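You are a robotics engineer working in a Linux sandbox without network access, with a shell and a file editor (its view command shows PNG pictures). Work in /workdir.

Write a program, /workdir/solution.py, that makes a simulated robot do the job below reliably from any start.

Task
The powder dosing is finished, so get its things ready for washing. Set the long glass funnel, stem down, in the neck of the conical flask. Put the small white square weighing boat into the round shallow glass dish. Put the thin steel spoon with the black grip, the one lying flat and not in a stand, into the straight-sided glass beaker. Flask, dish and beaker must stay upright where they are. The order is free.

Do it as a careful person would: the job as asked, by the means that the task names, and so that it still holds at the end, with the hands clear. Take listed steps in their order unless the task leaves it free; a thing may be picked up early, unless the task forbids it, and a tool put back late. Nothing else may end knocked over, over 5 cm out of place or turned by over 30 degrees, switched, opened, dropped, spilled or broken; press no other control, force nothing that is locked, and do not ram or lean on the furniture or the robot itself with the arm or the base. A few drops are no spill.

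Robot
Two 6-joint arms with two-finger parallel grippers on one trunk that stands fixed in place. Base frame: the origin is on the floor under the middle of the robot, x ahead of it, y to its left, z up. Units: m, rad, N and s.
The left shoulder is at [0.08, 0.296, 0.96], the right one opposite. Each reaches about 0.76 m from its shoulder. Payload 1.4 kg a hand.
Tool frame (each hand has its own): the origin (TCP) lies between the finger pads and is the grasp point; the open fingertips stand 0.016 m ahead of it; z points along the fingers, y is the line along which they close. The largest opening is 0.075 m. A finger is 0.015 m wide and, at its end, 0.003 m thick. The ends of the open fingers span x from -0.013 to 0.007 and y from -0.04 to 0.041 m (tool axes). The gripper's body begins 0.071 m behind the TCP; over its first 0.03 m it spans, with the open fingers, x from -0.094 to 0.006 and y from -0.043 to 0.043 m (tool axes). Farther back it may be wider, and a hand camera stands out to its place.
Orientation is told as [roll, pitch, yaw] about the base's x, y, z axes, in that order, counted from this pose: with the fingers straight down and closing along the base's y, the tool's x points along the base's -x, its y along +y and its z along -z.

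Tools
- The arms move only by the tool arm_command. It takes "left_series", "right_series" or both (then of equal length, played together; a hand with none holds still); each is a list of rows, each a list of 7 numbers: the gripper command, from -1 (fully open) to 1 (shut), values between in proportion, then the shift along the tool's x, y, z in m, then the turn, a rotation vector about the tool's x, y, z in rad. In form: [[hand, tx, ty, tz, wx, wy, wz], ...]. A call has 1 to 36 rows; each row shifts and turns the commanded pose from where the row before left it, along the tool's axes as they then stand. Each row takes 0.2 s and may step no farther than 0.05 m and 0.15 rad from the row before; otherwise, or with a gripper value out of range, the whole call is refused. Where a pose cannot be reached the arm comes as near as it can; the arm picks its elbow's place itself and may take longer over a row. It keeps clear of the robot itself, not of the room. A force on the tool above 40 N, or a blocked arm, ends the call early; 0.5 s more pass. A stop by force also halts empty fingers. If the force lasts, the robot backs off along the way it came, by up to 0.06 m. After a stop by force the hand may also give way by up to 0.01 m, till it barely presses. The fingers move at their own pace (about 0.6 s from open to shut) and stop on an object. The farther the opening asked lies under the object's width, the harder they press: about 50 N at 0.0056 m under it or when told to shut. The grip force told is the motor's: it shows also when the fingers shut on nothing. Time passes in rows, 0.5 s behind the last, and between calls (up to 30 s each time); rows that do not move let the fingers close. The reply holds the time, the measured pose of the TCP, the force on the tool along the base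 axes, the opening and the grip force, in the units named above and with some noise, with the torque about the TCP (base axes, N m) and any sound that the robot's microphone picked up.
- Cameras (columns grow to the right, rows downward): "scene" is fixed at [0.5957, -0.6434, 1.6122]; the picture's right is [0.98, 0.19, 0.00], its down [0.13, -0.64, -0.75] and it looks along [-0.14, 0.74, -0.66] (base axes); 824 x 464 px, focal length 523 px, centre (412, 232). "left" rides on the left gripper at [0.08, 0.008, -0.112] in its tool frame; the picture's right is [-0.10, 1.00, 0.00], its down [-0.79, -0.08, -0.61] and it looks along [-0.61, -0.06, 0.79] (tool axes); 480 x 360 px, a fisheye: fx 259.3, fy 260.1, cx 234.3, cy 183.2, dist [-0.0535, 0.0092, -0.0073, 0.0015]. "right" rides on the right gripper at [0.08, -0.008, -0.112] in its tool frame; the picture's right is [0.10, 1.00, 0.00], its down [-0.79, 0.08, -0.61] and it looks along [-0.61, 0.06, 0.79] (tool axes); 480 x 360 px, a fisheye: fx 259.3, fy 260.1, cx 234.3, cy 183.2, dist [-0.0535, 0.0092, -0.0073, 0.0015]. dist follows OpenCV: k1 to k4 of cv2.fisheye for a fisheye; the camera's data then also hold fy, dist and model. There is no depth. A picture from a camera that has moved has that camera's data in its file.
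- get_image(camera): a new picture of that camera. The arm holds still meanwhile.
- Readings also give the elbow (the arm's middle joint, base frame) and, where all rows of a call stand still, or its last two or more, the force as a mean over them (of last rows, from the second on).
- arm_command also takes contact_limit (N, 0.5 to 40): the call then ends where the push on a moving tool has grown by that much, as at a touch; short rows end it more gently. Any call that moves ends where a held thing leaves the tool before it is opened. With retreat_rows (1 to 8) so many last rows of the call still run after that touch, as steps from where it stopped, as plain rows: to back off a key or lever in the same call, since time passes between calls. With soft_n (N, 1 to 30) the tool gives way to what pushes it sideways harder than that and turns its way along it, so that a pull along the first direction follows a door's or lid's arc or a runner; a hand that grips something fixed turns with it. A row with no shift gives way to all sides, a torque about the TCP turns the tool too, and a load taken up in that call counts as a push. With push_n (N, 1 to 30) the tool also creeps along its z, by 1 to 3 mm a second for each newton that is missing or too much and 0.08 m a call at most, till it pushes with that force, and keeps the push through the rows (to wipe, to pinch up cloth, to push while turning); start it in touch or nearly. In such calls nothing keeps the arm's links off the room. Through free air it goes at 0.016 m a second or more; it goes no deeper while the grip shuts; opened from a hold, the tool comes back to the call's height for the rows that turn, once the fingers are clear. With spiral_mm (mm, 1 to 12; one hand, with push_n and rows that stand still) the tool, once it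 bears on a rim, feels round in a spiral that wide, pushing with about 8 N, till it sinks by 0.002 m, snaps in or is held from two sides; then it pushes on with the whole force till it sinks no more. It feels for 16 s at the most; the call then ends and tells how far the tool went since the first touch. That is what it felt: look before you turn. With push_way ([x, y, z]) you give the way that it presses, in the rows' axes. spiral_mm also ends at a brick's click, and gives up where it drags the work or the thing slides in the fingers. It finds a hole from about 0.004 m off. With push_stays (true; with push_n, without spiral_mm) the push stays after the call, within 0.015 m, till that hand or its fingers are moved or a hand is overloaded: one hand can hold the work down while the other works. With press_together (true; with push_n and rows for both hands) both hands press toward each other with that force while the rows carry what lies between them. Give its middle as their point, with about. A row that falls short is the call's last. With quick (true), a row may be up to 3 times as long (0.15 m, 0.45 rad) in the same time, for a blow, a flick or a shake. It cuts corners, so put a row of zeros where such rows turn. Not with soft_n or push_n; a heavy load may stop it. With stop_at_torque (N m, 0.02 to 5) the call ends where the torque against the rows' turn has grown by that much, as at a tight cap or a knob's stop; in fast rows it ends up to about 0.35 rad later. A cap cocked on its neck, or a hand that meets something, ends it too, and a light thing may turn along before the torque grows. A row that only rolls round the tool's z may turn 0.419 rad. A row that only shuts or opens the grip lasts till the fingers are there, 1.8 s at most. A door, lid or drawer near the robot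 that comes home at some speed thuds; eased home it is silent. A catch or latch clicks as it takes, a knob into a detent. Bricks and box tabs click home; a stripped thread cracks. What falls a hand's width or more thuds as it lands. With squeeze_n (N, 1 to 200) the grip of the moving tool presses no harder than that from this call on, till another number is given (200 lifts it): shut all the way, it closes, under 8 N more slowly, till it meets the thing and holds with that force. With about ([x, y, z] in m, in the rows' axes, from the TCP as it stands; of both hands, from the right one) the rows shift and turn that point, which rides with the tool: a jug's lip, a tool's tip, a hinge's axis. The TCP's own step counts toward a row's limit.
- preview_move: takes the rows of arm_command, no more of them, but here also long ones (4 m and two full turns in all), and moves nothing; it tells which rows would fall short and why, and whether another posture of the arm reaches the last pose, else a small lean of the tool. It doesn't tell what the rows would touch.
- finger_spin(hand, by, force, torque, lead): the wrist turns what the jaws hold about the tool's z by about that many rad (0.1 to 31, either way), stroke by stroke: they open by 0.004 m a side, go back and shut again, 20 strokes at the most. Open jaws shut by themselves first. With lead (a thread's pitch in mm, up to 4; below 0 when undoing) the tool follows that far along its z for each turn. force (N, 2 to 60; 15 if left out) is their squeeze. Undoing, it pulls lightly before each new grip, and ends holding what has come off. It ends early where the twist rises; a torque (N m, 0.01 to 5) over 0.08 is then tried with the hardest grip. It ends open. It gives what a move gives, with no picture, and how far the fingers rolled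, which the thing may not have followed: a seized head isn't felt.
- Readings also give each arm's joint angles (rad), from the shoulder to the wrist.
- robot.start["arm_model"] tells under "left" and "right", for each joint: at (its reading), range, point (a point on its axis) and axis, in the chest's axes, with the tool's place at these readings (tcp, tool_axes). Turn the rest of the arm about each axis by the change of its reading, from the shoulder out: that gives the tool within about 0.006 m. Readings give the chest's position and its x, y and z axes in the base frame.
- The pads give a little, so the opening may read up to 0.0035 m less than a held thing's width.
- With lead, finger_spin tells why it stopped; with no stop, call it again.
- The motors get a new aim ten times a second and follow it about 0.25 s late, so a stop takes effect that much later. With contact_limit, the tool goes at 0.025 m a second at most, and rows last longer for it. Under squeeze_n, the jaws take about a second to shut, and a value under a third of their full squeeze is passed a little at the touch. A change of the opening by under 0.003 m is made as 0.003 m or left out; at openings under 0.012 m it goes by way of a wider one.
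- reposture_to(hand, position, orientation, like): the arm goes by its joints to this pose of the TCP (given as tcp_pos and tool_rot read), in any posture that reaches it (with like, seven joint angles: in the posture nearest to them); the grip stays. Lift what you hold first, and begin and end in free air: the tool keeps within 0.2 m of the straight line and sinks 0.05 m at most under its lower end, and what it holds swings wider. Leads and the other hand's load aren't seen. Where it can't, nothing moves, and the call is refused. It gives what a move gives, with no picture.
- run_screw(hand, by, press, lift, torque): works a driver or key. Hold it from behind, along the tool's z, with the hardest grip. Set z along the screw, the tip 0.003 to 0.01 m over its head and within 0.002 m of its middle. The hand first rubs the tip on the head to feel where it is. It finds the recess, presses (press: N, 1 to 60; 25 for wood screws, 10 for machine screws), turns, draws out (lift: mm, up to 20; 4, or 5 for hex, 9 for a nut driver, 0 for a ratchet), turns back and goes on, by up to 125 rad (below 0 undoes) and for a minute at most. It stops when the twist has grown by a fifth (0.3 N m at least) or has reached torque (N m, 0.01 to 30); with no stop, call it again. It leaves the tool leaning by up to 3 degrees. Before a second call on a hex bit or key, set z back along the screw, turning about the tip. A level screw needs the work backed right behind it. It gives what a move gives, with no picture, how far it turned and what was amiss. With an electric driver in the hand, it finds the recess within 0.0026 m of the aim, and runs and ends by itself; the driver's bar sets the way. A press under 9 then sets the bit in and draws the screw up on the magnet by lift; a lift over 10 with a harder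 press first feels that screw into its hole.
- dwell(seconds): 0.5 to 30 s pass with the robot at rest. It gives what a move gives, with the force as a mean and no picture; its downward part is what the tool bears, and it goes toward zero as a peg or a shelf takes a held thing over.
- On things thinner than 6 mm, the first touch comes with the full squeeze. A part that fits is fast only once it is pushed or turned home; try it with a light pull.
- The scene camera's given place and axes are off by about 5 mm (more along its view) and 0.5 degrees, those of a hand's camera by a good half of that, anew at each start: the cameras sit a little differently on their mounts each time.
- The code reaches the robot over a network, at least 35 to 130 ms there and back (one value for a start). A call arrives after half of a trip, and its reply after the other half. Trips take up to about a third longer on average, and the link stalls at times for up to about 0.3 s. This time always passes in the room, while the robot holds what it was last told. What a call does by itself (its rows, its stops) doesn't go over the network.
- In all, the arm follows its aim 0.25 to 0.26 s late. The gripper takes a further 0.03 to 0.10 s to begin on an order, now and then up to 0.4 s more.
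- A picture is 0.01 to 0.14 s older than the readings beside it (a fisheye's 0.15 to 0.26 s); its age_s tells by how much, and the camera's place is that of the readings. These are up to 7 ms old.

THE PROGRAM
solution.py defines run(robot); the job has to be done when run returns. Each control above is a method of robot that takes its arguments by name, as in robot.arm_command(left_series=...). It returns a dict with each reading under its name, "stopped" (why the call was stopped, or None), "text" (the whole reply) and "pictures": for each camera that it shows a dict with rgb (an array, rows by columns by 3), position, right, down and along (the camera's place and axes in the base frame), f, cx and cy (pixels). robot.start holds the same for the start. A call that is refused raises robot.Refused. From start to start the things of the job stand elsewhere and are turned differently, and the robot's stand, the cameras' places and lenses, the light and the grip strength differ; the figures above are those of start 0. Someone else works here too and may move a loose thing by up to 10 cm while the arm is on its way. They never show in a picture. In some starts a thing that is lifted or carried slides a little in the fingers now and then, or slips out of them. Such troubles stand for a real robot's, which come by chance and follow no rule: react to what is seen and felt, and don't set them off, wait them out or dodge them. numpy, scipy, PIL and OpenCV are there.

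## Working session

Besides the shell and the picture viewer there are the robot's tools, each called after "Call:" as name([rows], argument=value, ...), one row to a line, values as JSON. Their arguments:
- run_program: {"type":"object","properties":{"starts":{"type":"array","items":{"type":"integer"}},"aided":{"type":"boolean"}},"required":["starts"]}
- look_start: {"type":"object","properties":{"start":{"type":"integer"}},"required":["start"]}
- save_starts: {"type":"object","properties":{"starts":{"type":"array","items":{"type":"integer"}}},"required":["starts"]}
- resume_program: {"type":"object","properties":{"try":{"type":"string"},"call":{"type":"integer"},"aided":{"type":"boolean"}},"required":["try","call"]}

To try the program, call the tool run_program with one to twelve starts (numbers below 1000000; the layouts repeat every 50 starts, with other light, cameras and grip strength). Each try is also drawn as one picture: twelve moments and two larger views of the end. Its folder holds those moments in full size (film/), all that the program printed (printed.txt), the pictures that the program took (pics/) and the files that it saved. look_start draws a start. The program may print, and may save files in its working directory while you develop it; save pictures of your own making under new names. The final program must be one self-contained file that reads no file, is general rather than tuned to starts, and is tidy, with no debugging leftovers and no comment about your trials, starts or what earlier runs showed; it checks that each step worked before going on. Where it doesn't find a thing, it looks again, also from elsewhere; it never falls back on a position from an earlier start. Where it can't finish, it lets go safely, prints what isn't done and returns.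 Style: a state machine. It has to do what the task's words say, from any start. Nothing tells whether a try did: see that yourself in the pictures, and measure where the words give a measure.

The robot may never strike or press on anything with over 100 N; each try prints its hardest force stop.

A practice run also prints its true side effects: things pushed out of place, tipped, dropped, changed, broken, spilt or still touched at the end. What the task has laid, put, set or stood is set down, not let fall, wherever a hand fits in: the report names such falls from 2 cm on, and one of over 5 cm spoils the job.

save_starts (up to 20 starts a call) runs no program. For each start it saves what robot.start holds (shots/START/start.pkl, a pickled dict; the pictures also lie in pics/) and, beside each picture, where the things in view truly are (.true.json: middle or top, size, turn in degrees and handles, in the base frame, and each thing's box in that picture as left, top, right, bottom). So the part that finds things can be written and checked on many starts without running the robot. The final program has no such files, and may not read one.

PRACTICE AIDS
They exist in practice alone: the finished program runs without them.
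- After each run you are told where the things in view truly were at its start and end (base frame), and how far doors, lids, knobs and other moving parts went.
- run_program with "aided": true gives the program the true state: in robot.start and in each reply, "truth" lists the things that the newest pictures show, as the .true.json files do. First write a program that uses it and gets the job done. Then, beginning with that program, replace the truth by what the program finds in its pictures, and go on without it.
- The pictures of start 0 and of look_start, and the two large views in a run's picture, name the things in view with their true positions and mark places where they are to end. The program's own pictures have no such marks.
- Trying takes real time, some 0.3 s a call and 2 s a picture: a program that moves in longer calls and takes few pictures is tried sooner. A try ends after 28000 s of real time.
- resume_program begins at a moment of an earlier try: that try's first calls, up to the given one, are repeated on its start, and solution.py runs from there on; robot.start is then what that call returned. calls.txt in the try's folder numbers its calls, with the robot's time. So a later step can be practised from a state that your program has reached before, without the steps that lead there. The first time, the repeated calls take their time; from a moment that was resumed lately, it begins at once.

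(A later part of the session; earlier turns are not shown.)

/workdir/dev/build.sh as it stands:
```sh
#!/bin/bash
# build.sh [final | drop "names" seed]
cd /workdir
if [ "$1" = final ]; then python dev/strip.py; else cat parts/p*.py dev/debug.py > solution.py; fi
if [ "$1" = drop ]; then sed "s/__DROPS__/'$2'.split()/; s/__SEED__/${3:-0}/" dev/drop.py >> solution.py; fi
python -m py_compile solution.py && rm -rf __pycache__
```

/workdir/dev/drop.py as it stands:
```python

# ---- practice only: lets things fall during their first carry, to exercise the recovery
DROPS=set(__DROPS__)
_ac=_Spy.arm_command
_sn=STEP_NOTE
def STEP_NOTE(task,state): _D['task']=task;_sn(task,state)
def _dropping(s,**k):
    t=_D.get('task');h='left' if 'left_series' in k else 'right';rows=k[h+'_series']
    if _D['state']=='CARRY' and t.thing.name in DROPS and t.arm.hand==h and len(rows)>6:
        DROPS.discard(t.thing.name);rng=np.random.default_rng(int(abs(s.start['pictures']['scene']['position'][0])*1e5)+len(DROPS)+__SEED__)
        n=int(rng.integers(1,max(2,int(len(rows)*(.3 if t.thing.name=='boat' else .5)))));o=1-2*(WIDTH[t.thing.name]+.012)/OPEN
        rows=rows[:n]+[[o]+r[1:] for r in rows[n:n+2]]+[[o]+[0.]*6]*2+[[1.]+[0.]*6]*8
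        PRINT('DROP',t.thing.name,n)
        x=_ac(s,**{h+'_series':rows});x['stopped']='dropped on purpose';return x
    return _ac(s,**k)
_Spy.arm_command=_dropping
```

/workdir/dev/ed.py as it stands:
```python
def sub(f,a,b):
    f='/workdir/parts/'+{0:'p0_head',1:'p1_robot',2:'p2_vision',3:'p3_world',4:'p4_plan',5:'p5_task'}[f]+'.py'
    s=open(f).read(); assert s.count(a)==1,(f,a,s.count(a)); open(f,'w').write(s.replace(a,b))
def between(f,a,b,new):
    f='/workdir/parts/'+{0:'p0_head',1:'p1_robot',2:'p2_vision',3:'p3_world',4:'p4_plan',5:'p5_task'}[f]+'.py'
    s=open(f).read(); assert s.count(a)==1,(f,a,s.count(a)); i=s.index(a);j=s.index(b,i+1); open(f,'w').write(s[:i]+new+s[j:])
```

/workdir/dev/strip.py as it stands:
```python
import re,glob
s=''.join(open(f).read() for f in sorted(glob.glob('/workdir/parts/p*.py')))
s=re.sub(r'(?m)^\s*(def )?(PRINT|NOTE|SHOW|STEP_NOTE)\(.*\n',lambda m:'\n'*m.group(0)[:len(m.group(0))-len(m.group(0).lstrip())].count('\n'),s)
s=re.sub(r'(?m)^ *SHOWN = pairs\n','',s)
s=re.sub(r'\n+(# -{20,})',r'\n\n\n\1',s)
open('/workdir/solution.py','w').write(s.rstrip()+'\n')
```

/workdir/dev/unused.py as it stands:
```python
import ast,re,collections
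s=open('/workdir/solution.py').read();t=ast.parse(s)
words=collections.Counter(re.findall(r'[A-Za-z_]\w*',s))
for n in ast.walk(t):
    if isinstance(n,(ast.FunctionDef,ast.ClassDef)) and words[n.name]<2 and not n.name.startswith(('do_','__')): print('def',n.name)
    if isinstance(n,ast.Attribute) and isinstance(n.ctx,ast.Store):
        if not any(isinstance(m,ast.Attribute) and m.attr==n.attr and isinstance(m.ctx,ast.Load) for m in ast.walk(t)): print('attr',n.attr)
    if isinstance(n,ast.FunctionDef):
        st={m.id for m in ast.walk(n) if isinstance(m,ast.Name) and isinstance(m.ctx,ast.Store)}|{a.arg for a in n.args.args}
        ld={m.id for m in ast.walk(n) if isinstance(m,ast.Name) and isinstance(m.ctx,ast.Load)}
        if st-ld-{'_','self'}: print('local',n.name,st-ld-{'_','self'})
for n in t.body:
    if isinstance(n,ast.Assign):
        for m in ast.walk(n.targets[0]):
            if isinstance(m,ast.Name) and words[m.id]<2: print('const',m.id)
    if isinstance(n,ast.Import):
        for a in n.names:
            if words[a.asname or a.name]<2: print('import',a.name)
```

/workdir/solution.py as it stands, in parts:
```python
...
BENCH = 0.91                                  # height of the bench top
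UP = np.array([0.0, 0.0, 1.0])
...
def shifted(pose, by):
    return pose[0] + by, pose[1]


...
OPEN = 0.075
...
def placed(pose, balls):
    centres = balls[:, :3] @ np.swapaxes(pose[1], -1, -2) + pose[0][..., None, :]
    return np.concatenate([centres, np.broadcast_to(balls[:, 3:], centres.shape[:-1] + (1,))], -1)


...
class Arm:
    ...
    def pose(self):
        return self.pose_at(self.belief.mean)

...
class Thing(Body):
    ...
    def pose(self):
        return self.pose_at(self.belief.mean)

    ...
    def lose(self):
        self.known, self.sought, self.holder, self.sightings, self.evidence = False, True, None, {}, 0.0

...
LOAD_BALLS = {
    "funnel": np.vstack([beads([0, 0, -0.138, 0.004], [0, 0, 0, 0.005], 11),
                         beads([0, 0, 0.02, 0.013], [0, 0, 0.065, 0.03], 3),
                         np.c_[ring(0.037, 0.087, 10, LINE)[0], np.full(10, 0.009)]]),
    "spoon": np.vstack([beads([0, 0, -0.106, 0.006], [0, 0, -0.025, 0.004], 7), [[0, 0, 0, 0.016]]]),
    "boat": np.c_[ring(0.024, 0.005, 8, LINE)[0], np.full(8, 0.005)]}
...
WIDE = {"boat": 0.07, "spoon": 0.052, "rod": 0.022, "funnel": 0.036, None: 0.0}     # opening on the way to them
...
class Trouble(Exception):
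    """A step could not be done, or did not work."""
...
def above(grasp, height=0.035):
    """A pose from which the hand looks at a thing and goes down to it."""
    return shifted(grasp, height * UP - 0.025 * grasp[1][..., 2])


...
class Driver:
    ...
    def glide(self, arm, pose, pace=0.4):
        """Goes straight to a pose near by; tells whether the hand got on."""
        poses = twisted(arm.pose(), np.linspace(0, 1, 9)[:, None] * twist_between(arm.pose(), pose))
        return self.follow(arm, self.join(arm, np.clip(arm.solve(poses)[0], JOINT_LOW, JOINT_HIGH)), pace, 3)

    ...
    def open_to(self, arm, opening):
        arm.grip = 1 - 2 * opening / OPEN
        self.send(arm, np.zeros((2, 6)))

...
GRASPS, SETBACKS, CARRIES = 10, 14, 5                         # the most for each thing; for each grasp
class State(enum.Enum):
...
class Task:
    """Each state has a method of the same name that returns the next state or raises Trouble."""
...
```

```bash
cd /workdir/dev; cat > e_.py <<'E'
from ed import sub
sub(5,'''    FINISH = "check the whole job"
''','''    GIVE_UP = "set down what is still held"
    FINISH = "check the whole job"
''')
sub(5,'''                state = State.RECOVER if self.setbacks[self.thing] < SETBACKS + 6 else State.DONE
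''','''                if self.setbacks[self.thing] < SETBACKS + LAST_TRIES:
                    state = State.RECOVER
                else:
                    state = State.DONE if state is State.GIVE_UP else State.GIVE_UP
''')
sub(5,'''GRASPS, SETBACKS, CARRIES = 10, 14, 5                         # the most for each thing; for each grasp
''','''GRASPS, SETBACKS, CARRIES = 10, 14, 5                         # the most for each thing; for each grasp
LAST_TRIES = 6                                                # further setbacks while a thing is laid aside
''')
sub(5,'''    def do_finish(self):
''','''    def do_give_up(self):
        arm, thing = self.arm, self.thing
        if arm is not None and thing.holder is arm:
            balls = np.vstack([arm.balls(arm.joints, OPEN), placed(thing.pose(), LOAD_BALLS[thing.name])])
            gap = (balls[:, 2] - balls[:, 3]).min() - BENCH
            with contextlib.suppress(Trouble):                        # held up, the thing rests on something
                self.driver.glide(arm, shifted(arm.pose(), -max(gap, 0) * UP), 0.25)
            self.driver.open_to(arm, WIDE[self.part])
            thing.lose()
            self.driver.glide(arm, above(arm.pose(), 0.06))
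        return State.DONE

    def do_finish(self):
''')
E
python e_.py && ./build.sh && cat >> ../solution.py <<'E'
_carry=Task.do_carry
def _c(s):
    if s.thing.name=='spoon':
        if not s.carries: s.carries+=1;s.driver.glide(s.arm,shifted(s.arm.pose(),0.06*UP))
        raise Trouble('forced')
    return _carry(s)
Task.do_carry=_c
E
grep -n "def arm.balls\|lowest" ../parts/*.py | head -3
```

```text
../parts/p4_plan.py:242:            lowest = (placed(grasps, hand_balls(arm.hand, WIDE[part])) @ [0, 0, 1, -1]).min(-1)
../parts/p4_plan.py:243:            margins = np.where(lowest > BENCH - 0.001, self.grasping(arm, name, part, grasps, NOBODY), -1)
```

Call:
run_program(starts=[389,359], aided=true)

```text
start 389: the program ran to its end; ended at 145 s after 73 calls; force stops 0; side effects: none; picture: runs/045_start389/film.png
truly, at the start (base frame, m): glass funnel middle [0.495, 0.05, 0.934], turned 180.0 degrees; conical flask middle [0.691, 0.018, 0.982], turned -101.0 degrees; white weighing boat middle [0.441, 0.402, 0.915], turned -172.0 degrees; petri dish middle [0.561, 0.214, 0.917], turned 13.0 degrees; powder spoon middle [0.46, -0.15, 0.924], turned -179.0 degrees; lab beaker middle [0.639, -0.257, 0.957], turned 4.0 degrees; balance power key middle [0.677, 0.295, 0.959], slid to -0.0 (shut 0.0, open 0.002); balance front door middle [0.642, 0.47, 1.099], slid to 0.0 (shut 0.0, open 0.16); balance tare key middle [0.717, 0.295, 0.959], slid to -0.0 (shut 0.0, open 0.002)
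truly, at the end (base frame, m): glass funnel middle [0.495, 0.056, 0.934], turned 124.0 degrees; conical flask middle [0.691, 0.018, 0.982], turned -101.0 degrees; white weighing boat middle [0.56, 0.215, 0.919], turned 171.0 degrees; petri dish middle [0.561, 0.214, 0.917], turned 13.0 degrees; powder spoon middle [0.439, -0.134, 0.924], turned -170.0 degrees; lab beaker middle [0.639, -0.257, 0.957], turned 4.0 degrees; acrylic cabinet door middle [0.708, -0.332, 1.163], turned to 0.0 degrees (shut 0.0, open 100.0); balance front door middle [0.642, 0.47, 1.099], slid to 0.0 (shut 0.0, open 0.16); balance power key middle [0.677, 0.295, 0.959], slid to -0.0 (shut 0.0, open 0.002); lower acrylic tray middle [0.884, -0.346, 1.039], slid to 0.0 (shut 0.0, open 0.17); middle acrylic tray middle [0.884, -0.346, 1.161], slid to 0.0 (shut 0.0, open 0.17); balance tare key middle [0.717, 0.295, 0.959], slid to -0.0 (shut 0.0, open 0.002)
truly, parts that move: balance power key slides from 0 (shut) to 2 (open) mm: -0 at the start, -0 to -0 on the way, -0 at the end; balance front door slides from 0 (shut) to 160 (open) mm: 0 at the start, 0 to 0 on the way, 0 at the end; balance tare key slides from 0 (shut) to 2 (open) mm: -0 at the start, -0 to -0 on the way, -0 at the end; acrylic cabinet door turns from 0 (shut) to 100 (open) degrees: 0 at the start, 0 to 0 on the way, 0 at the end; weighing pan slides from 0 (shut) to 3 (open) mm: 0 at the start, 0 to 0 on the way, 0 at the end; balance calibrate key slides from 0 (shut) to 2 (open) mm: -0 at the start, -0 to -0 on the way, -0 at the end; balance print key slides from 0 (shut) to 2 (open) mm: -0 at the start, -0 to -0 on the way, -0 at the end; lower acrylic tray slides from 0 (shut) to 170 (open) mm: 0 at the start,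 0 to 0 on the way, 0 at the end
Could not bring the thing over its vessel: forced
Could not bring the thing over its vessel: forced
Could not bring the thing over its vessel: forced
Could not bring the thing over its vessel: forced
Could not bring the thing over its vessel: forced
Could not bring the thing over its vessel: forced
Could not bring the thing over its vessel: forced
Could not bring the thing over its vessel: forced
Could not bring the thing over its vessel: forced
Could not bring the thing over its vessel: forced
Could not bring the thing over its vessel: forced
Could not bring the thing over its vessel: forced
Could not bring the thing over its vessel: forced
Could not bring the thing over its vessel: forced
Could not bring the thing over its vessel: forced
Could not bring the thing over its vessel: forced
Could not bring the thing over its vessel: forced
Could not bring the thing over its vessel: forced
Could not bring the thing over its vessel: forced
Could not bring the thing over its vessel: forced
The boat is in the dish.
NOT DONE: the spoon has not been seen in the beaker.
NOT DONE: the funnel has not been seen in the flask.

start 359: the program ran to its end; ended at 146 s after 77 calls; force stops 0; side effects: none; picture: runs/045_start359/film.png
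truly, at the start (base frame, m): glass funnel middle [0.495, -0.05, 0.934], turned 180.0 degrees; conical flask middle [0.519, -0.162, 0.982], turned -112.0 degrees; white weighing boat middle [0.531, 0.244, 0.915], turned 82.0 degrees; petri dish middle [0.456, 0.059, 0.917], turned -176.0 degrees; powder spoon middle [0.46, -0.25, 0.924], turned -179.0 degrees; lab beaker middle [0.497, -0.342, 0.957], turned 35.0 degrees; balance front door middle [0.642, 0.37, 1.099], slid to 0.0 (shut 0.0, open 0.16); balance power key middle [0.677, 0.195, 0.959], slid to -0.0 (shut 0.0, open 0.002); analytical balance cord middle [0.578, 0.602, 0.919]; analytical balance middle [0.737, 0.342, 1.072], turned -90.0 degrees; glass vial middle [0.737, 0.378, 1.034], turned -90.0 degrees; weighing pan middle [0.737, 0.379, 0.998], slid to 0.0 (shut 0.0, open 0.003)
truly, at the end (base frame, m): glass funnel middle [0.495, -0.044, 0.934], turned 124.0 degrees; conical flask middle [0.519, -0.162, 0.982], turned -112.0 degrees; white weighing boat middle [0.457, 0.056, 0.919], turned 59.0 degrees; petri dish middle [0.456, 0.059, 0.917], turned -176.0 degrees; powder spoon middle [0.445, -0.257, 0.924], turned -150.0 degrees; lab beaker middle [0.497, -0.342, 0.957], turned 35.0 degrees; acrylic cabinet door middle [0.708, -0.432, 1.163], turned to 0.0 degrees (shut 0.0, open 100.0); balance front door middle [0.642, 0.37, 1.099], slid to 0.0 (shut 0.0, open 0.16); balance power key middle [0.677, 0.195, 0.959], slid to -0.0 (shut 0.0, open 0.002); lower acrylic tray middle [0.884, -0.446, 1.039], slid to 0.0 (shut 0.0, open 0.17)
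truly, parts that move: balance front door slides from 0 (shut) to 160 (open) mm: 0 at the start, 0 to 0 on the way, 0 at the end; balance power key slides from 0 (shut) to 2 (open) mm: -0 at the start, -0 to -0 on the way, -0 at the end; weighing pan slides from 0 (shut) to 3 (open) mm: 0 at the start, 0 to 0 on the way, 0 at the end; acrylic cabinet door turns from 0 (shut) to 100 (open) degrees: 0 at the start, 0 to 0 on the way, 0 at the end; balance far door slides from 0 (shut) to 160 (open) mm: 0 at the start, 0 to 0 on the way, 0 at the end; balance tare key slides from 0 (shut) to 2 (open) mm: -0 at the start, -0 to -0 on the way, -0 at the end; balance calibrate key slides from 0 (shut) to 2 (open) mm: -0 at the start, -0 to -0 on the way, -0 at the end; balance print key slides from 0 (shut) to 2 (open) mm: -0 at the start, -0 to -0 on the way, -0 at the end
Could not bring the thing over its vessel: forced
Could not bring the thing over its vessel: forced
Could not bring the thing over its vessel: forced
Could not bring the thing over its vessel: forced
Could not bring the thing over its vessel: forced
Could not bring the thing over its vessel: forced
Could not bring the thing over its vessel: forced
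Could not bring the thing over its vessel: forced
Could not bring the thing over its vessel: forced
Could not bring the thing over its vessel: forced
Could not bring the thing over its vessel: forced
Could not bring the thing over its vessel: forced
Could not bring the thing over its vessel: forced
Could not bring the thing over its vessel: forced
Could not bring the thing over its vessel: forced
Could not bring the thing over its vessel: forced
Could not bring the thing over its vessel: forced
Could not bring the thing over its vessel: forced
Could not bring the thing over its vessel: forced
Could not bring the thing over its vessel: forced
The boat is in the dish.
NOT DONE: the spoon has not been seen in the beaker.
NOT DONE: the funnel has not been seen in the flask.
```

```bash
cd /workdir; dev/build.sh final; awk 'length>120' solution.py; (cd dev; python unused.py; python smoke.py 162 | tail -4); grep -n -E "PRINT|NOTE|SHOW|truth|open\(|pickle|debug|TODO|forced" solution.py; grep -n -A2 -B2 '^\s*$' solution.py | awk 'BEGIN{n=0} /^[0-9]+:$/{n++; if(n>2)print "3 blanks at",$0; next}{n=0}'; python -m pyflakes solution.py 2>&1 | head; tail -12 solution.py; grep -n '#' solution.py | grep -v -- '# ---' | cut -c1-130 | sed 's/  */ /g' | head -80; md5sum solution.py
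```

```text
The boat is in the dish.
The spoon is in the beaker.
The funnel is in the flask.
162 t 117 elbow 0.78 real 4
python3.13: No module named pyflakes
        if any(thing.sought for thing in placed_things):
            self.driver.look("scene", *SIDE)
        for thing in placed_things:
            if thing.seen() and not self.is_in(thing):
                self.done.remove(thing.name)
                raise Trouble(f"the {thing.name} is no longer in the {VESSEL[thing.name]}")
        self.done.update(name for name in VESSEL if self.is_in(self.world.things[name]))
        return State.DONE


def run(robot):
    Task(robot).run()
17:BENCH = 0.91 # height of the bench top
173:LINE, STEP, SHINE = 0, 1, 2 # a dark line; an edge that is darker to its left; a bright line
175:SPOON_GRIP = np.array([0.014, 0.016, 0.0125]) # half sizes
176:SPOON_LENGTH = 0.1115 # from the grip's middle to the bowl's end
259: clear = np.linalg.norm(np.cross(rod, unit(eye[..., None, :] - rod)), axis=-1) > 0.014 # of the grip
269:# How things rest on the bench: outline, height and tilt of their frame. All but the first follow a fall.
275:UNLIKELY = {"upturned boat": 0.08} # the lead in merit that a rare outline needs
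374: WAYS = 12 # orientations per half turn
416: self.evidence = np.empty(self.strength.shape, np.uint8) # 127 stands for certainty
544:# The merit of an outline that confirms a thing at its place, and the merit that finds it anew.
548:CLEARLY = 0.12 # merit beyond SEEN that leaves no doubt
549:FAINT = 0.15 # how far short of FOUND a find is still worth a vote
550:SLIP = {"boat": spread([0.001, 0, 0.001], [0, 3 * DEG, 0]), # how each may slide in the fingers
557: ZEROS = 2 * DEG # spreads: of the joints' zeros,
558: SAG = 0.003 # of their give per N m,
559: ROOT = spread(0.006, 0.3 * DEG) # of the arm's footing,
560: PLAY = np.array([0.15, 0.15, 0.2, 0.3, 0.35, 0.35]) * DEG # of the joints from stop to stop
561: MOUNT = spread([0.003, 0.002, 0.0035], 0.3 * DEG) # and of the camera on the hand
567: self.grip, self.lead = -1.0, np.zeros(6) # as commanded: the fingers; the aim's lead on the joints
618: too_straight = np.maximum(0.45 - joints[..., 2:3], 0) # out of reach, the elbow still stays bent
634: self.sightings = {} # merit beyond what is needed, in the newest pictures that can tell
635: self.witnesses, self.evidence = set(), 0.0 # the cameras that have seen it where it was found; their last vote
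636: self.proven = False # whether they have left no doubt of it
637: self.bed = self.backdrop = None # its pose and the scene before it was taken up
899:PROFILES = { # shells about each thing's z: radius + 1j * height
912:WIDTH = {"boat": 0.045, "spoon": 0.032, "rod": 0.0014, "funnel": 0.0095} # of the parts that are gripped
913:WIDE = {"boat": 0.07, "spoon": 0.052, "rod": 0.022, "funnel": 0.036, None: 0.0} # opening on the way to them
914:LOOSE = {"boat": 0.054, "spoon": 0.05, "funnel": 0.05} # and after letting go
915:STEM = {"spoon": "rod", "funnel": "funnel"} # the parts that are round
917:STEM_GRIP = 0.014 # below the funnel's cone
919:ENOUGH, PLENTY = 0.002, 0.02 # margins of reach and clearance
920:NOBODY = np.zeros((0, 4)) # no balls of another arm to keep clear of
989: if name == "funnel": # it turns about the middle of the neck
993: elif name == "spoon": # the grip has to end inside the rim
1038: free_to = np.full(gaps.shape, 0.585) # the bench is taken to be free only up to the job's things
1044: far += 0.014 if thing.name == "boat" else 0.025 # the hand would overhang the low boat
1190: low = np.minimum(JOINT_LOW + [0.03, 0.03, 0.4, 0.03, 0.03, 0.03], line) # the elbow stays well bent
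1194: height = links(arm.hand, paths)[3][0][..., 2].mean(1) * bool(load) # a load is carried low
1211: LAG = np.array([0.17, 0.55, 0.4, 0.4, 0.25, 0.25]) * DEG # how far friction keeps each joint behind its aim
1274: if halt > 3 and joints[2] < 0.7: # an elbow that overshoots its straight position stays locked
1316:# How far from its vessel's middle, and how high, the lower end of each thing may be when it is in.
1319: (0.36, 0.38, 1.08, 15, 20), (0.34, 0.12, 1.07, -25, 15)) # x, y, z, yaw, tilt of the left hand
1320:GRASPS, SETBACKS, CARRIES = 10, 14, 5 # the most for each thing; for each grasp
1321:LAST_TRIES = 6 # further setbacks while a thing is laid aside
1354: self.thing = self.vessel = self.arm = self.helper = None # the work in hand
1355: self.part = self.grip = self.way = None # its plan; with no way, it is only laid anew
1356: self.posted, self.posts = False, [] # whether the helper watches; from where it did
1375: # What the states share.
1438: stuck = self.failures.count(State.RECOVER) % 2 == 1 # then the other arm may be in the way
1442: # The states.
1583: if each.missed() or not each.seen() and self.carries < 3: # out of all sight, it goes by the grip
1620: self.driver.open_to(arm, opening) # the cone sinks between the fingers step by step
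1653: for swing in np.array([0, 20, -20, 40, -40, 60, -60]) * DEG: # the bench turns a drooping thing back
1670: if failed in (State.RECOVER, State.LAY_DOWN): # what seems to be in the way may be elsewhere
1698: with contextlib.suppress(Trouble): # held up, the thing rests on something
f385550c7589921eccc8e8a105a2e351  solution.py
```

Call:
run_program(starts=[85,404,412,421], aided=false)

```text
start 85: the program ran to its end; ended at 237 s after 142 calls; force stops 0; side effects: none; picture: runs/046_start85/film.png
truly, at the start (base frame, m): glass funnel middle [0.495, 0.05, 0.934], turned 180.0 degrees; conical flask middle [0.529, -0.059, 0.982], turned 5.0 degrees; white weighing boat middle [0.39, 0.241, 0.915], turned 15.0 degrees; petri dish middle [0.526, 0.228, 0.917], turned -18.0 degrees; powder spoon middle [0.46, -0.15, 0.924], turned -179.0 degrees; lab beaker middle [0.625, -0.201, 0.957], turned 35.0 degrees; balance power key middle [0.677, 0.295, 0.959], slid to -0.0 (shut 0.0, open 0.002); balance front door middle [0.642, 0.47, 1.099], slid to 0.0 (shut 0.0, open 0.16)
truly, at the end (base frame, m): glass funnel middle [0.524, -0.053, 1.032], turned 140.0 degrees; conical flask middle [0.529, -0.059, 0.982], turned 5.0 degrees; white weighing boat middle [0.53, 0.224, 0.919], turned -8.0 degrees; petri dish middle [0.526, 0.228, 0.917], turned -19.0 degrees; powder spoon middle [0.622, -0.194, 0.972], turned -141.0 degrees; lab beaker middle [0.625, -0.201, 0.957], turned 35.0 degrees; balance front door middle [0.642, 0.47, 1.099], slid to 0.0 (shut 0.0, open 0.16); acrylic cabinet door middle [0.708, -0.332, 1.163], turned to 0.0 degrees (shut 0.0, open 100.0)
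truly, parts that move: balance power key slides from 0 (shut) to 2 (open) mm: -0 at the start, -0 to -0 on the way, -0 at the end; balance front door slides from 0 (shut) to 160 (open) mm: 0 at the start, 0 to 0 on the way, 0 at the end; acrylic cabinet door turns from 0 (shut) to 100 (open) degrees: 0 at the start, 0 to 0 on the way, 0 at the end; weighing pan slides from 0 (shut) to 3 (open) mm: 0 at the start, 0 to 0 on the way, 0 at the end; balance far door slides from 0 (shut) to 160 (open) mm: 0 at the start, 0 to 0 on the way, 0 at the end; lower acrylic tray slides from 0 (shut) to 170 (open) mm: 0 at the start, 0 to 0 on the way, 0 at the end; middle acrylic tray slides from 0 (shut) to 170 (open) mm: 0 at the start, 0 to 0 on the way, 0 at the end; balance tare key slides from 0 (shut) to 2 (open) mm: -0 at the start, -0 to -0 on the way, -0 at the end
Could not take hold of the thing: the boat is not between the fingers
The boat is in the dish.
The spoon is in the beaker.
The funnel is in the flask.

start 404: the program ran to its end; ended at 217 s after 124 calls; force stops 0; side effects: none; picture: runs/046_start404/film.png
truly, at the start (base frame, m): glass funnel middle [0.545, 0.1, 0.934], turned 180.0 degrees; conical flask middle [0.672, -0.106, 0.982], turned -145.0 degrees; white weighing boat middle [0.493, 0.347, 0.915], turned 37.0 degrees; petri dish middle [0.581, 0.229, 0.917], turned 118.0 degrees; powder spoon middle [0.51, -0.1, 0.924], turned -179.0 degrees; lab beaker middle [0.558, -0.241, 0.957], turned -52.0 degrees; balance power key middle [0.727, 0.345, 0.959], slid to -0.0 (shut 0.0, open 0.002)
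truly, at the end (base frame, m): glass funnel middle [0.673, -0.105, 1.029], turned 148.0 degrees; conical flask middle [0.672, -0.105, 0.982], turned -146.0 degrees; white weighing boat middle [0.583, 0.228, 0.919], turned -8.0 degrees; petri dish middle [0.581, 0.229, 0.917], turned 118.0 degrees; powder spoon middle [0.557, -0.243, 0.972], turned -172.0 degrees; lab beaker middle [0.558, -0.241, 0.957], turned -52.0 degrees; balance front door middle [0.692, 0.52, 1.099], slid to 0.0 (shut 0.0, open 0.16)
truly, parts that move: balance power key slides from 0 (shut) to 2 (open) mm: -0 at the start, -0 to -0 on the way, -0 at the end; balance front door slides from 0 (shut) to 160 (open) mm: 0 at the start, 0 to 0 on the way, 0 at the end; balance tare key slides from 0 (shut) to 2 (open) mm: -0 at the start, -0 to -0 on the way, -0 at the end; balance calibrate key slides from 0 (shut) to 2 (open) mm: -0 at the start, -0 to -0 on the way, -0 at the end; weighing pan slides from 0 (shut) to 3 (open) mm: 0 at the start, 0 to 0 on the way, 0 at the end; balance print key slides from 0 (shut) to 2 (open) mm: -0 at the start, -0 to -0 on the way, -0 at the end; balance far door slides from 0 (shut) to 160 (open) mm: 0 at the start, 0 to 0 on the way, 0 at the end; acrylic cabinet door turns from 0 (shut) to 100 (open) degrees: 0 at the start, 0 to 0 on the way, 0 at the end
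The boat is in the dish.
The spoon is in the beaker.
The funnel is in the flask.

start 412: the program ran to its end; ended at 248 s after 143 calls; force stops 0; side effects: none; picture: runs/046_start412/film.png
truly, at the start (base frame, m): glass funnel middle [0.495, 0.0, 0.934], turned 180.0 degrees; conical flask middle [0.701, 0.006, 0.982], turned 127.0 degrees; white weighing boat middle [0.578, 0.221, 0.915], turned -170.0 degrees; petri dish middle [0.479, 0.219, 0.917], turned 13.0 degrees; powder spoon middle [0.46, -0.2, 0.924], turned -179.0 degrees; lab beaker middle [0.577, -0.306, 0.957], turned -98.0 degrees; balance front door middle [0.642, 0.42, 1.099], slid to 0.0 (shut 0.0, open 0.16); balance power key middle [0.677, 0.245, 0.959], slid to -0.0 (shut 0.0, open 0.002); analytical balance middle [0.737, 0.392, 1.072], turned -90.0 degrees
truly, at the end (base frame, m): glass funnel middle [0.705, 0.0, 1.032], turned -179.0 degrees; conical flask middle [0.701, 0.006, 0.982], turned 127.0 degrees; white weighing boat middle [0.483, 0.218, 0.919], turned 169.0 degrees; petri dish middle [0.479, 0.219, 0.917], turned 13.0 degrees; powder spoon middle [0.575, -0.309, 0.972], turned -143.0 degrees; lab beaker middle [0.577, -0.306, 0.957], turned -98.0 degrees; balance front door middle [0.642, 0.42, 1.099], slid to 0.0 (shut 0.0, open 0.16); balance power key middle [0.677, 0.245, 0.959], slid to -0.0 (shut 0.0, open 0.002); acrylic cabinet door middle [0.708, -0.382, 1.163], turned to 0.0 degrees (shut 0.0, open 100.0)
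truly, parts that move: balance front door slides from 0 (shut) to 160 (open) mm: 0 at the start, 0 to 0 on the way, 0 at the end; balance power key slides from 0 (shut) to 2 (open) mm: -0 at the start, -0 to -0 on the way, -0 at the end; acrylic cabinet door turns from 0 (shut) to 100 (open) degrees: 0 at the start, 0 to 0 on the way, 0 at the end; balance calibrate key slides from 0 (shut) to 2 (open) mm: -0 at the start, -0 to -0 on the way, -0 at the end; balance print key slides from 0 (shut) to 2 (open) mm: -0 at the start, -0 to -0 on the way, -0 at the end; weighing pan slides from 0 (shut) to 3 (open) mm: 0 at the start, 0 to 0 on the way, 0 at the end; balance far door slides from 0 (shut) to 160 (open) mm: 0 at the start, 0 to 0 on the way, 0 at the end; balance tare key slides from 0 (shut) to 2 (open) mm: -0 at the start, -0 to -0 on the way, -0 at the end
Could not lift the thing: the left arm stopped: stopped in row 8 (left hand): the held thing left the tool; the commanded pose is now the measured one
The boat is in the dish.
The spoon is in the beaker.
The funnel is in the flask.

start 421: the program ran to its end; ended at 223 s after 132 calls; force stops 0; side effects: none; picture: runs/046_start421/film.png
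truly, at the start (base frame, m): glass funnel middle [0.545, 0.0, 0.934], turned 180.0 degrees; conical flask middle [0.646, -0.113, 0.982], turned -15.0 degrees; white weighing boat middle [0.498, 0.102, 0.915], turned -134.0 degrees; petri dish middle [0.552, 0.262, 0.917], turned 115.0 degrees; powder spoon middle [0.51, -0.2, 0.924], turned -179.0 degrees; lab beaker middle [0.678, -0.284, 0.957], turned -155.0 degrees; balance power key middle [0.727, 0.245, 0.959], slid to -0.0 (shut 0.0, open 0.002)
truly, at the end (base frame, m): glass funnel middle [0.645, -0.114, 1.029], turned 162.0 degrees; conical flask middle [0.646, -0.113, 0.982], turned -15.0 degrees; white weighing boat middle [0.553, 0.262, 0.919], turned -94.0 degrees; petri dish middle [0.552, 0.262, 0.917], turned 114.0 degrees; powder spoon middle [0.673, -0.282, 0.97], turned -97.0 degrees; lab beaker middle [0.678, -0.284, 0.957], turned -155.0 degrees; balance front door middle [0.692, 0.42, 1.099], slid to 0.0 (shut 0.0, open 0.16)
truly, parts that move: balance power key slides from 0 (shut) to 2 (open) mm: -0 at the start, -0 to -0 on the way, -0 at the end; balance front door slides from 0 (shut) to 160 (open) mm: 0 at the start, 0 to 0 on the way, 0 at the end; balance calibrate key slides from 0 (shut) to 2 (open) mm: -0 at the start, -0 to -0 on the way, -0 at the end; balance print key slides from 0 (shut) to 2 (open) mm: -0 at the start, -0 to -0 on the way, -0 at the end; weighing pan slides from 0 (shut) to 3 (open) mm: 0 at the start, 0 to 0 on the way, 0 at the end; balance tare key slides from 0 (shut) to 2 (open) mm: -0 at the start, -0 to -0 on the way, -0 at the end; balance far door slides from 0 (shut) to 160 (open) mm: 0 at the start, 0 to 0 on the way, 0 at the end;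 acrylic cabinet door turns from 0 (shut) to 100 (open) degrees: 0 at the start, 0 to 0 on the way, 0 at the end
The boat is in the dish.
The spoon is in the beaker.
The funnel is in the flask.
```

Call:
run_program(starts=[40,41,42,43,44], aided=false)

```text
start 40: the program ran to its end; ended at 210 s after 126 calls; force stops 0; side effects: none; picture: runs/047_start40/film.png
truly, at the start (base frame, m): glass funnel middle [0.495, 0.1, 0.934], turned 180.0 degrees; conical flask middle [0.717, 0.039, 0.982], turned -18.0 degrees; white weighing boat middle [0.526, 0.199, 0.915], turned 151.0 degrees; petri dish middle [0.63, 0.225, 0.917], turned -69.0 degrees; powder spoon middle [0.46, -0.1, 0.924], turned -179.0 degrees; lab beaker middle [0.644, -0.125, 0.957], turned 177.0 degrees; balance power key middle [0.677, 0.345, 0.959], slid to -0.0 (shut 0.0, open 0.002); balance front door middle [0.642, 0.52, 1.099], slid to 0.0 (shut 0.0, open 0.16); balance tare key middle [0.717, 0.345, 0.959], slid to -0.0 (shut 0.0, open 0.002)
truly, at the end (base frame, m): glass funnel middle [0.717, 0.04, 1.029], turned 143.0 degrees; conical flask middle [0.717, 0.039, 0.982], turned -18.0 degrees; white weighing boat middle [0.632, 0.224, 0.919], turned 168.0 degrees; petri dish middle [0.63, 0.225, 0.917], turned -69.0 degrees; powder spoon middle [0.643, -0.128, 0.972], turned -142.0 degrees; lab beaker middle [0.644, -0.125, 0.957], turned 177.0 degrees; balance front door middle [0.642, 0.52, 1.099], slid to 0.0 (shut 0.0, open 0.16); acrylic cabinet door middle [0.708, -0.282, 1.163], turned to 0.0 degrees (shut 0.0, open 100.0); balance power key middle [0.677, 0.345, 0.959], slid to -0.0 (shut 0.0, open 0.002); balance tare key middle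 [0.717, 0.345, 0.959], slid to -0.0 (shut 0.0, open 0.002)
truly, parts that move: balance power key slides from 0 (shut) to 2 (open) mm: -0 at the start, -0 to -0 on the way, -0 at the end; balance front door slides from 0 (shut) to 160 (open) mm: 0 at the start, 0 to 0 on the way, 0 at the end; balance tare key slides from 0 (shut) to 2 (open) mm: -0 at the start, -0 to -0 on the way, -0 at the end; acrylic cabinet door turns from 0 (shut) to 100 (open) degrees: 0 at the start, 0 to 0 on the way, 0 at the end; balance calibrate key slides from 0 (shut) to 2 (open) mm: -0 at the start, -0 to -0 on the way, -0 at the end; weighing pan slides from 0 (shut) to 3 (open) mm: 0 at the start, 0 to 0 on the way, 0 at the end; balance print key slides from 0 (shut) to 2 (open) mm: -0 at the start, -0 to -0 on the way, -0 at the end; lower acrylic tray slides from 0 (shut) to 170 (open) mm: 0 at the start, 0 to 0 on the way, 0 at the end
The boat is in the dish.
The spoon is in the beaker.
The funnel is in the flask.

start 41: the program ran to its end; ended at 275 s after 159 calls; force stops 0; side effects: none; picture: runs/047_start41/film.png
truly, at the start (base frame, m): glass funnel middle [0.495, 0.05, 0.934], turned 180.0 degrees; conical flask middle [0.614, -0.188, 0.982], turned 10.0 degrees; white weighing boat middle [0.489, 0.387, 0.915], turned -82.0 degrees; petri dish middle [0.555, 0.221, 0.917], turned 136.0 degrees; powder spoon middle [0.46, -0.15, 0.924], turned -179.0 degrees; lab beaker middle [0.5, -0.281, 0.957], turned 133.0 degrees; balance power key middle [0.677, 0.295, 0.959], slid to -0.0 (shut 0.0, open 0.002); balance front door middle [0.642, 0.47, 1.099], slid to 0.0 (shut 0.0, open 0.16); balance tare key middle [0.717, 0.295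, 0.959], slid to -0.0 (shut 0.0, open 0.002)
truly, at the end (base frame, m): glass funnel middle [0.614, -0.188, 1.029], turned 134.0 degrees; conical flask middle [0.614, -0.188, 0.982], turned 10.0 degrees; white weighing boat middle [0.559, 0.219, 0.919], turned -98.0 degrees; petri dish middle [0.555, 0.221, 0.917], turned 136.0 degrees; powder spoon middle [0.497, -0.28, 0.972], turned -176.0 degrees; lab beaker middle [0.5, -0.281, 0.957], turned 133.0 degrees; balance front door middle [0.642, 0.47, 1.099], slid to 0.0 (shut 0.0, open 0.16); acrylic cabinet door middle [0.708, -0.332, 1.163], turned to 0.0 degrees (shut 0.0, open 100.0)
truly, parts that move: balance power key slides from 0 (shut) to 2 (open) mm: -0 at the start, -0 to -0 on the way, -0 at the end; balance front door slides from 0 (shut) to 160 (open) mm: 0 at the start, 0 to 0 on the way, 0 at the end; balance tare key slides from 0 (shut) to 2 (open) mm: -0 at the start, -0 to -0 on the way, -0 at the end; acrylic cabinet door turns from 0 (shut) to 100 (open) degrees: 0 at the start, 0 to 0 on the way, 0 at the end; weighing pan slides from 0 (shut) to 3 (open) mm: 0 at the start, 0 to 0 on the way, 0 at the end; balance far door slides from 0 (shut) to 160 (open) mm: 0 at the start, 0 to 0 on the way, 0 at the end; lower acrylic tray slides from 0 (shut) to 170 (open) mm: 0 at the start, 0 to 0 on the way, 0 at the end; middle acrylic tray slides from 0 (shut) to 170 (open) mm: 0 at the start, 0 to 0 on the way, 0 at the end
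Could not bring the thing over its vessel: the left arm stopped: stopped in row 11 (left hand): the held thing left the tool; the commanded pose is now the measured one
The boat is in the dish.
The spoon is in the beaker.
The funnel is in the flask.

start 42: the program ran to its end; ended at 196 s after 118 calls; force stops 0; side effects: none; picture: runs/047_start42/film.png
truly, at the start (base frame, m): glass funnel middle [0.495, 0.05, 0.934], turned 180.0 degrees; conical flask middle [0.608, -0.103, 0.982], turned 139.0 degrees; white weighing boat middle [0.468, 0.309, 0.915], turned -72.0 degrees; petri dish middle [0.508, 0.215, 0.917], turned 92.0 degrees; powder spoon middle [0.46, -0.15, 0.924], turned -179.0 degrees; lab beaker middle [0.551, -0.285, 0.957], turned -104.0 degrees; balance power key middle [0.677, 0.295, 0.959], slid to -0.0 (shut 0.0, open 0.002); balance front door middle [0.642, 0.47, 1.099], slid to 0.0 (shut 0.0, open 0.16)
truly, at the end (base frame, m): glass funnel middle [0.606, -0.104, 1.029], turned 157.0 degrees; conical flask middle [0.608, -0.103, 0.982], turned 139.0 degrees; white weighing boat middle [0.509, 0.211, 0.919], turned -102.0 degrees; petri dish middle [0.508, 0.215, 0.917], turned 92.0 degrees; powder spoon middle [0.548, -0.285, 0.972], turned -146.0 degrees; lab beaker middle [0.551, -0.285, 0.957], turned -104.0 degrees; balance front door middle [0.642, 0.47, 1.099], slid to 0.0 (shut 0.0, open 0.16); acrylic cabinet door middle [0.708, -0.332, 1.163], turned to 0.0 degrees (shut 0.0, open 100.0)
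truly, parts that move: balance power key slides from 0 (shut) to 2 (open) mm: -0 at the start, -0 to -0 on the way, -0 at the end; balance front door slides from 0 (shut) to 160 (open) mm: 0 at the start, 0 to 0 on the way, 0 at the end; acrylic cabinet door turns from 0 (shut) to 100 (open) degrees: 0 at the start, 0 to 0 on the way, 0 at the end; weighing pan slides from 0 (shut) to 3 (open) mm: 0 at the start, 0 to 0 on the way, 0 at the end; balance far door slides from 0 (shut) to 160 (open) mm: 0 at the start, 0 to 0 on the way, 0 at the end; lower acrylic tray slides from 0 (shut) to 170 (open) mm: 0 at the start, 0 to 0 on the way, 0 at the end; middle acrylic tray slides from 0 (shut) to 170 (open) mm: 0 at the start, 0 to 0 on the way, 0 at the end; balance tare key slides from 0 (shut) to 2 (open) mm: -0 at the start, -0 to -0 on the way, -0 at the end
The boat is in the dish.
The spoon is in the beaker.
The funnel is in the flask.

start 43: the program ran to its end; ended at 226 s after 129 calls; force stops 0; side effects: none; picture: runs/047_start43/film.png
truly, at the start (base frame, m): glass funnel middle [0.495, -0.05, 0.934], turned 180.0 degrees; conical flask middle [0.685, -0.078, 0.982], turned 173.0 degrees; white weighing boat middle [0.405, 0.205, 0.915], turned -30.0 degrees; petri dish middle [0.637, 0.079, 0.917], turned 165.0 degrees; powder spoon middle [0.46, -0.25, 0.924], turned -179.0 degrees; lab beaker middle [0.559, -0.172, 0.957], turned 76.0 degrees; balance front door middle [0.642, 0.37, 1.099], slid to 0.0 (shut 0.0, open 0.16); balance power key middle [0.677, 0.195, 0.959], slid to -0.0 (shut 0.0, open 0.002); analytical balance cord middle [0.578, 0.602, 0.919]; balance tare key middle [0.717, 0.195, 0.959], slid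 to -0.0 (shut 0.0, open 0.002); analytical balance middle [0.737, 0.342, 1.072], turned -90.0 degrees; glass vial middle [0.737, 0.378, 1.034], turned -90.0 degrees; weighing pan middle [0.737, 0.379, 0.998], slid to 0.0 (shut 0.0, open 0.003)
truly, at the end (base frame, m): glass funnel middle [0.684, -0.079, 1.029], turned 165.0 degrees; conical flask middle [0.685, -0.08, 0.982], turned 174.0 degrees; white weighing boat middle [0.635, 0.078, 0.919], turned -21.0 degrees; petri dish middle [0.637, 0.079, 0.917], turned 165.0 degrees; powder spoon middle [0.556, -0.165, 0.972], turned -158.0 degrees; lab beaker middle [0.559, -0.172, 0.957], turned 76.0 degrees; balance front door middle [0.642, 0.37, 1.099], slid to 0.0 (shut 0.0, open 0.16); balance power key middle [0.677, 0.195, 0.959], slid to -0.0 (shut 0.0, open 0.002); acrylic cabinet door middle [0.708, -0.432, 1.163], turned to 0.0 degrees (shut 0.0, open 100.0)
truly, parts that move: balance front door slides from 0 (shut) to 160 (open) mm: 0 at the start, 0 to 0 on the way, 0 at the end; balance power key slides from 0 (shut) to 2 (open) mm: -0 at the start, -0 to -0 on the way, -0 at the end; balance tare key slides from 0 (shut) to 2 (open) mm: -0 at the start, -0 to -0 on the way, -0 at the end; weighing pan slides from 0 (shut) to 3 (open) mm: 0 at the start, 0 to 0 on the way, 0 at the end; acrylic cabinet door turns from 0 (shut) to 100 (open) degrees: 0 at the start, 0 to 0 on the way, 0 at the end; balance calibrate key slides from 0 (shut) to 2 (open) mm: -0 at the start, -0 to -0 on the way, -0 at the end; balance print key slides from 0 (shut) to 2 (open) mm: -0 at the start, -0 to -0 on the way, -0 at the end; lower acrylic tray slides from 0 (shut) to 170 (open) mm: 0 at the start, 0 to 0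 on the way, 0 at the end
The boat is in the dish.
The spoon is in the beaker.
The funnel is in the flask.

start 44: the program ran to its end; ended at 217 s after 127 calls; force stops 0; side effects: none; picture: runs/047_start44/film.png
truly, at the start (base frame, m): glass funnel middle [0.495, 0.05, 0.934], turned 180.0 degrees; conical flask middle [0.689, -0.013, 0.982], turned 22.0 degrees; white weighing boat middle [0.479, 0.428, 0.915], turned -25.0 degrees; petri dish middle [0.483, 0.265, 0.917], turned -130.0 degrees; powder spoon middle [0.46, -0.15, 0.924], turned -179.0 degrees; lab beaker middle [0.595, -0.163, 0.957], turned -17.0 degrees; balance power key middle [0.677, 0.295, 0.959], slid to -0.0 (shut 0.0, open 0.002); balance front door middle [0.642, 0.47, 1.099], slid to 0.0 (shut 0.0, open 0.16)
truly, at the end (base frame, m): glass funnel middle [0.684, -0.01, 1.032], turned 152.0 degrees; conical flask middle [0.689, -0.013, 0.982], turned 22.0 degrees; white weighing boat middle [0.483, 0.264, 0.919], turned -94.0 degrees; petri dish middle [0.483, 0.265, 0.917], turned -130.0 degrees; powder spoon middle [0.596, -0.167, 0.972], turned -167.0 degrees; lab beaker middle [0.595, -0.163, 0.957], turned -17.0 degrees; balance front door middle [0.642, 0.47, 1.099], slid to 0.0 (shut 0.0, open 0.16); acrylic cabinet door middle [0.708, -0.332, 1.163], turned to 0.0 degrees (shut 0.0, open 100.0)
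truly, parts that move: balance power key slides from 0 (shut) to 2 (open) mm: -0 at the start, -0 to -0 on the way, -0 at the end; balance front door slides from 0 (shut) to 160 (open) mm: 0 at the start, 0 to 0 on the way, 0 at the end; acrylic cabinet door turns from 0 (shut) to 100 (open) degrees: 0 at the start, 0 to 0 on the way, 0 at the end; weighing pan slides from 0 (shut) to 3 (open) mm: 0 at the start, 0 to 0 on the way, 0 at the end; balance far door slides from 0 (shut) to 160 (open) mm: 0 at the start, 0 to 0 on the way, 0 at the end; balance tare key slides from 0 (shut) to 2 (open) mm: -0 at the start, -0 to -0 on the way, -0 at the end; balance calibrate key slides from 0 (shut) to 2 (open) mm: -0 at the start, -0 to -0 on the way, -0 at the end; balance print key slides from 0 (shut) to 2 (open) mm: -0 at the start, -0 to -0 on the way, -0 at the end
The boat is in the dish.
The spoon is in the beaker.
The funnel is in the flask.
```

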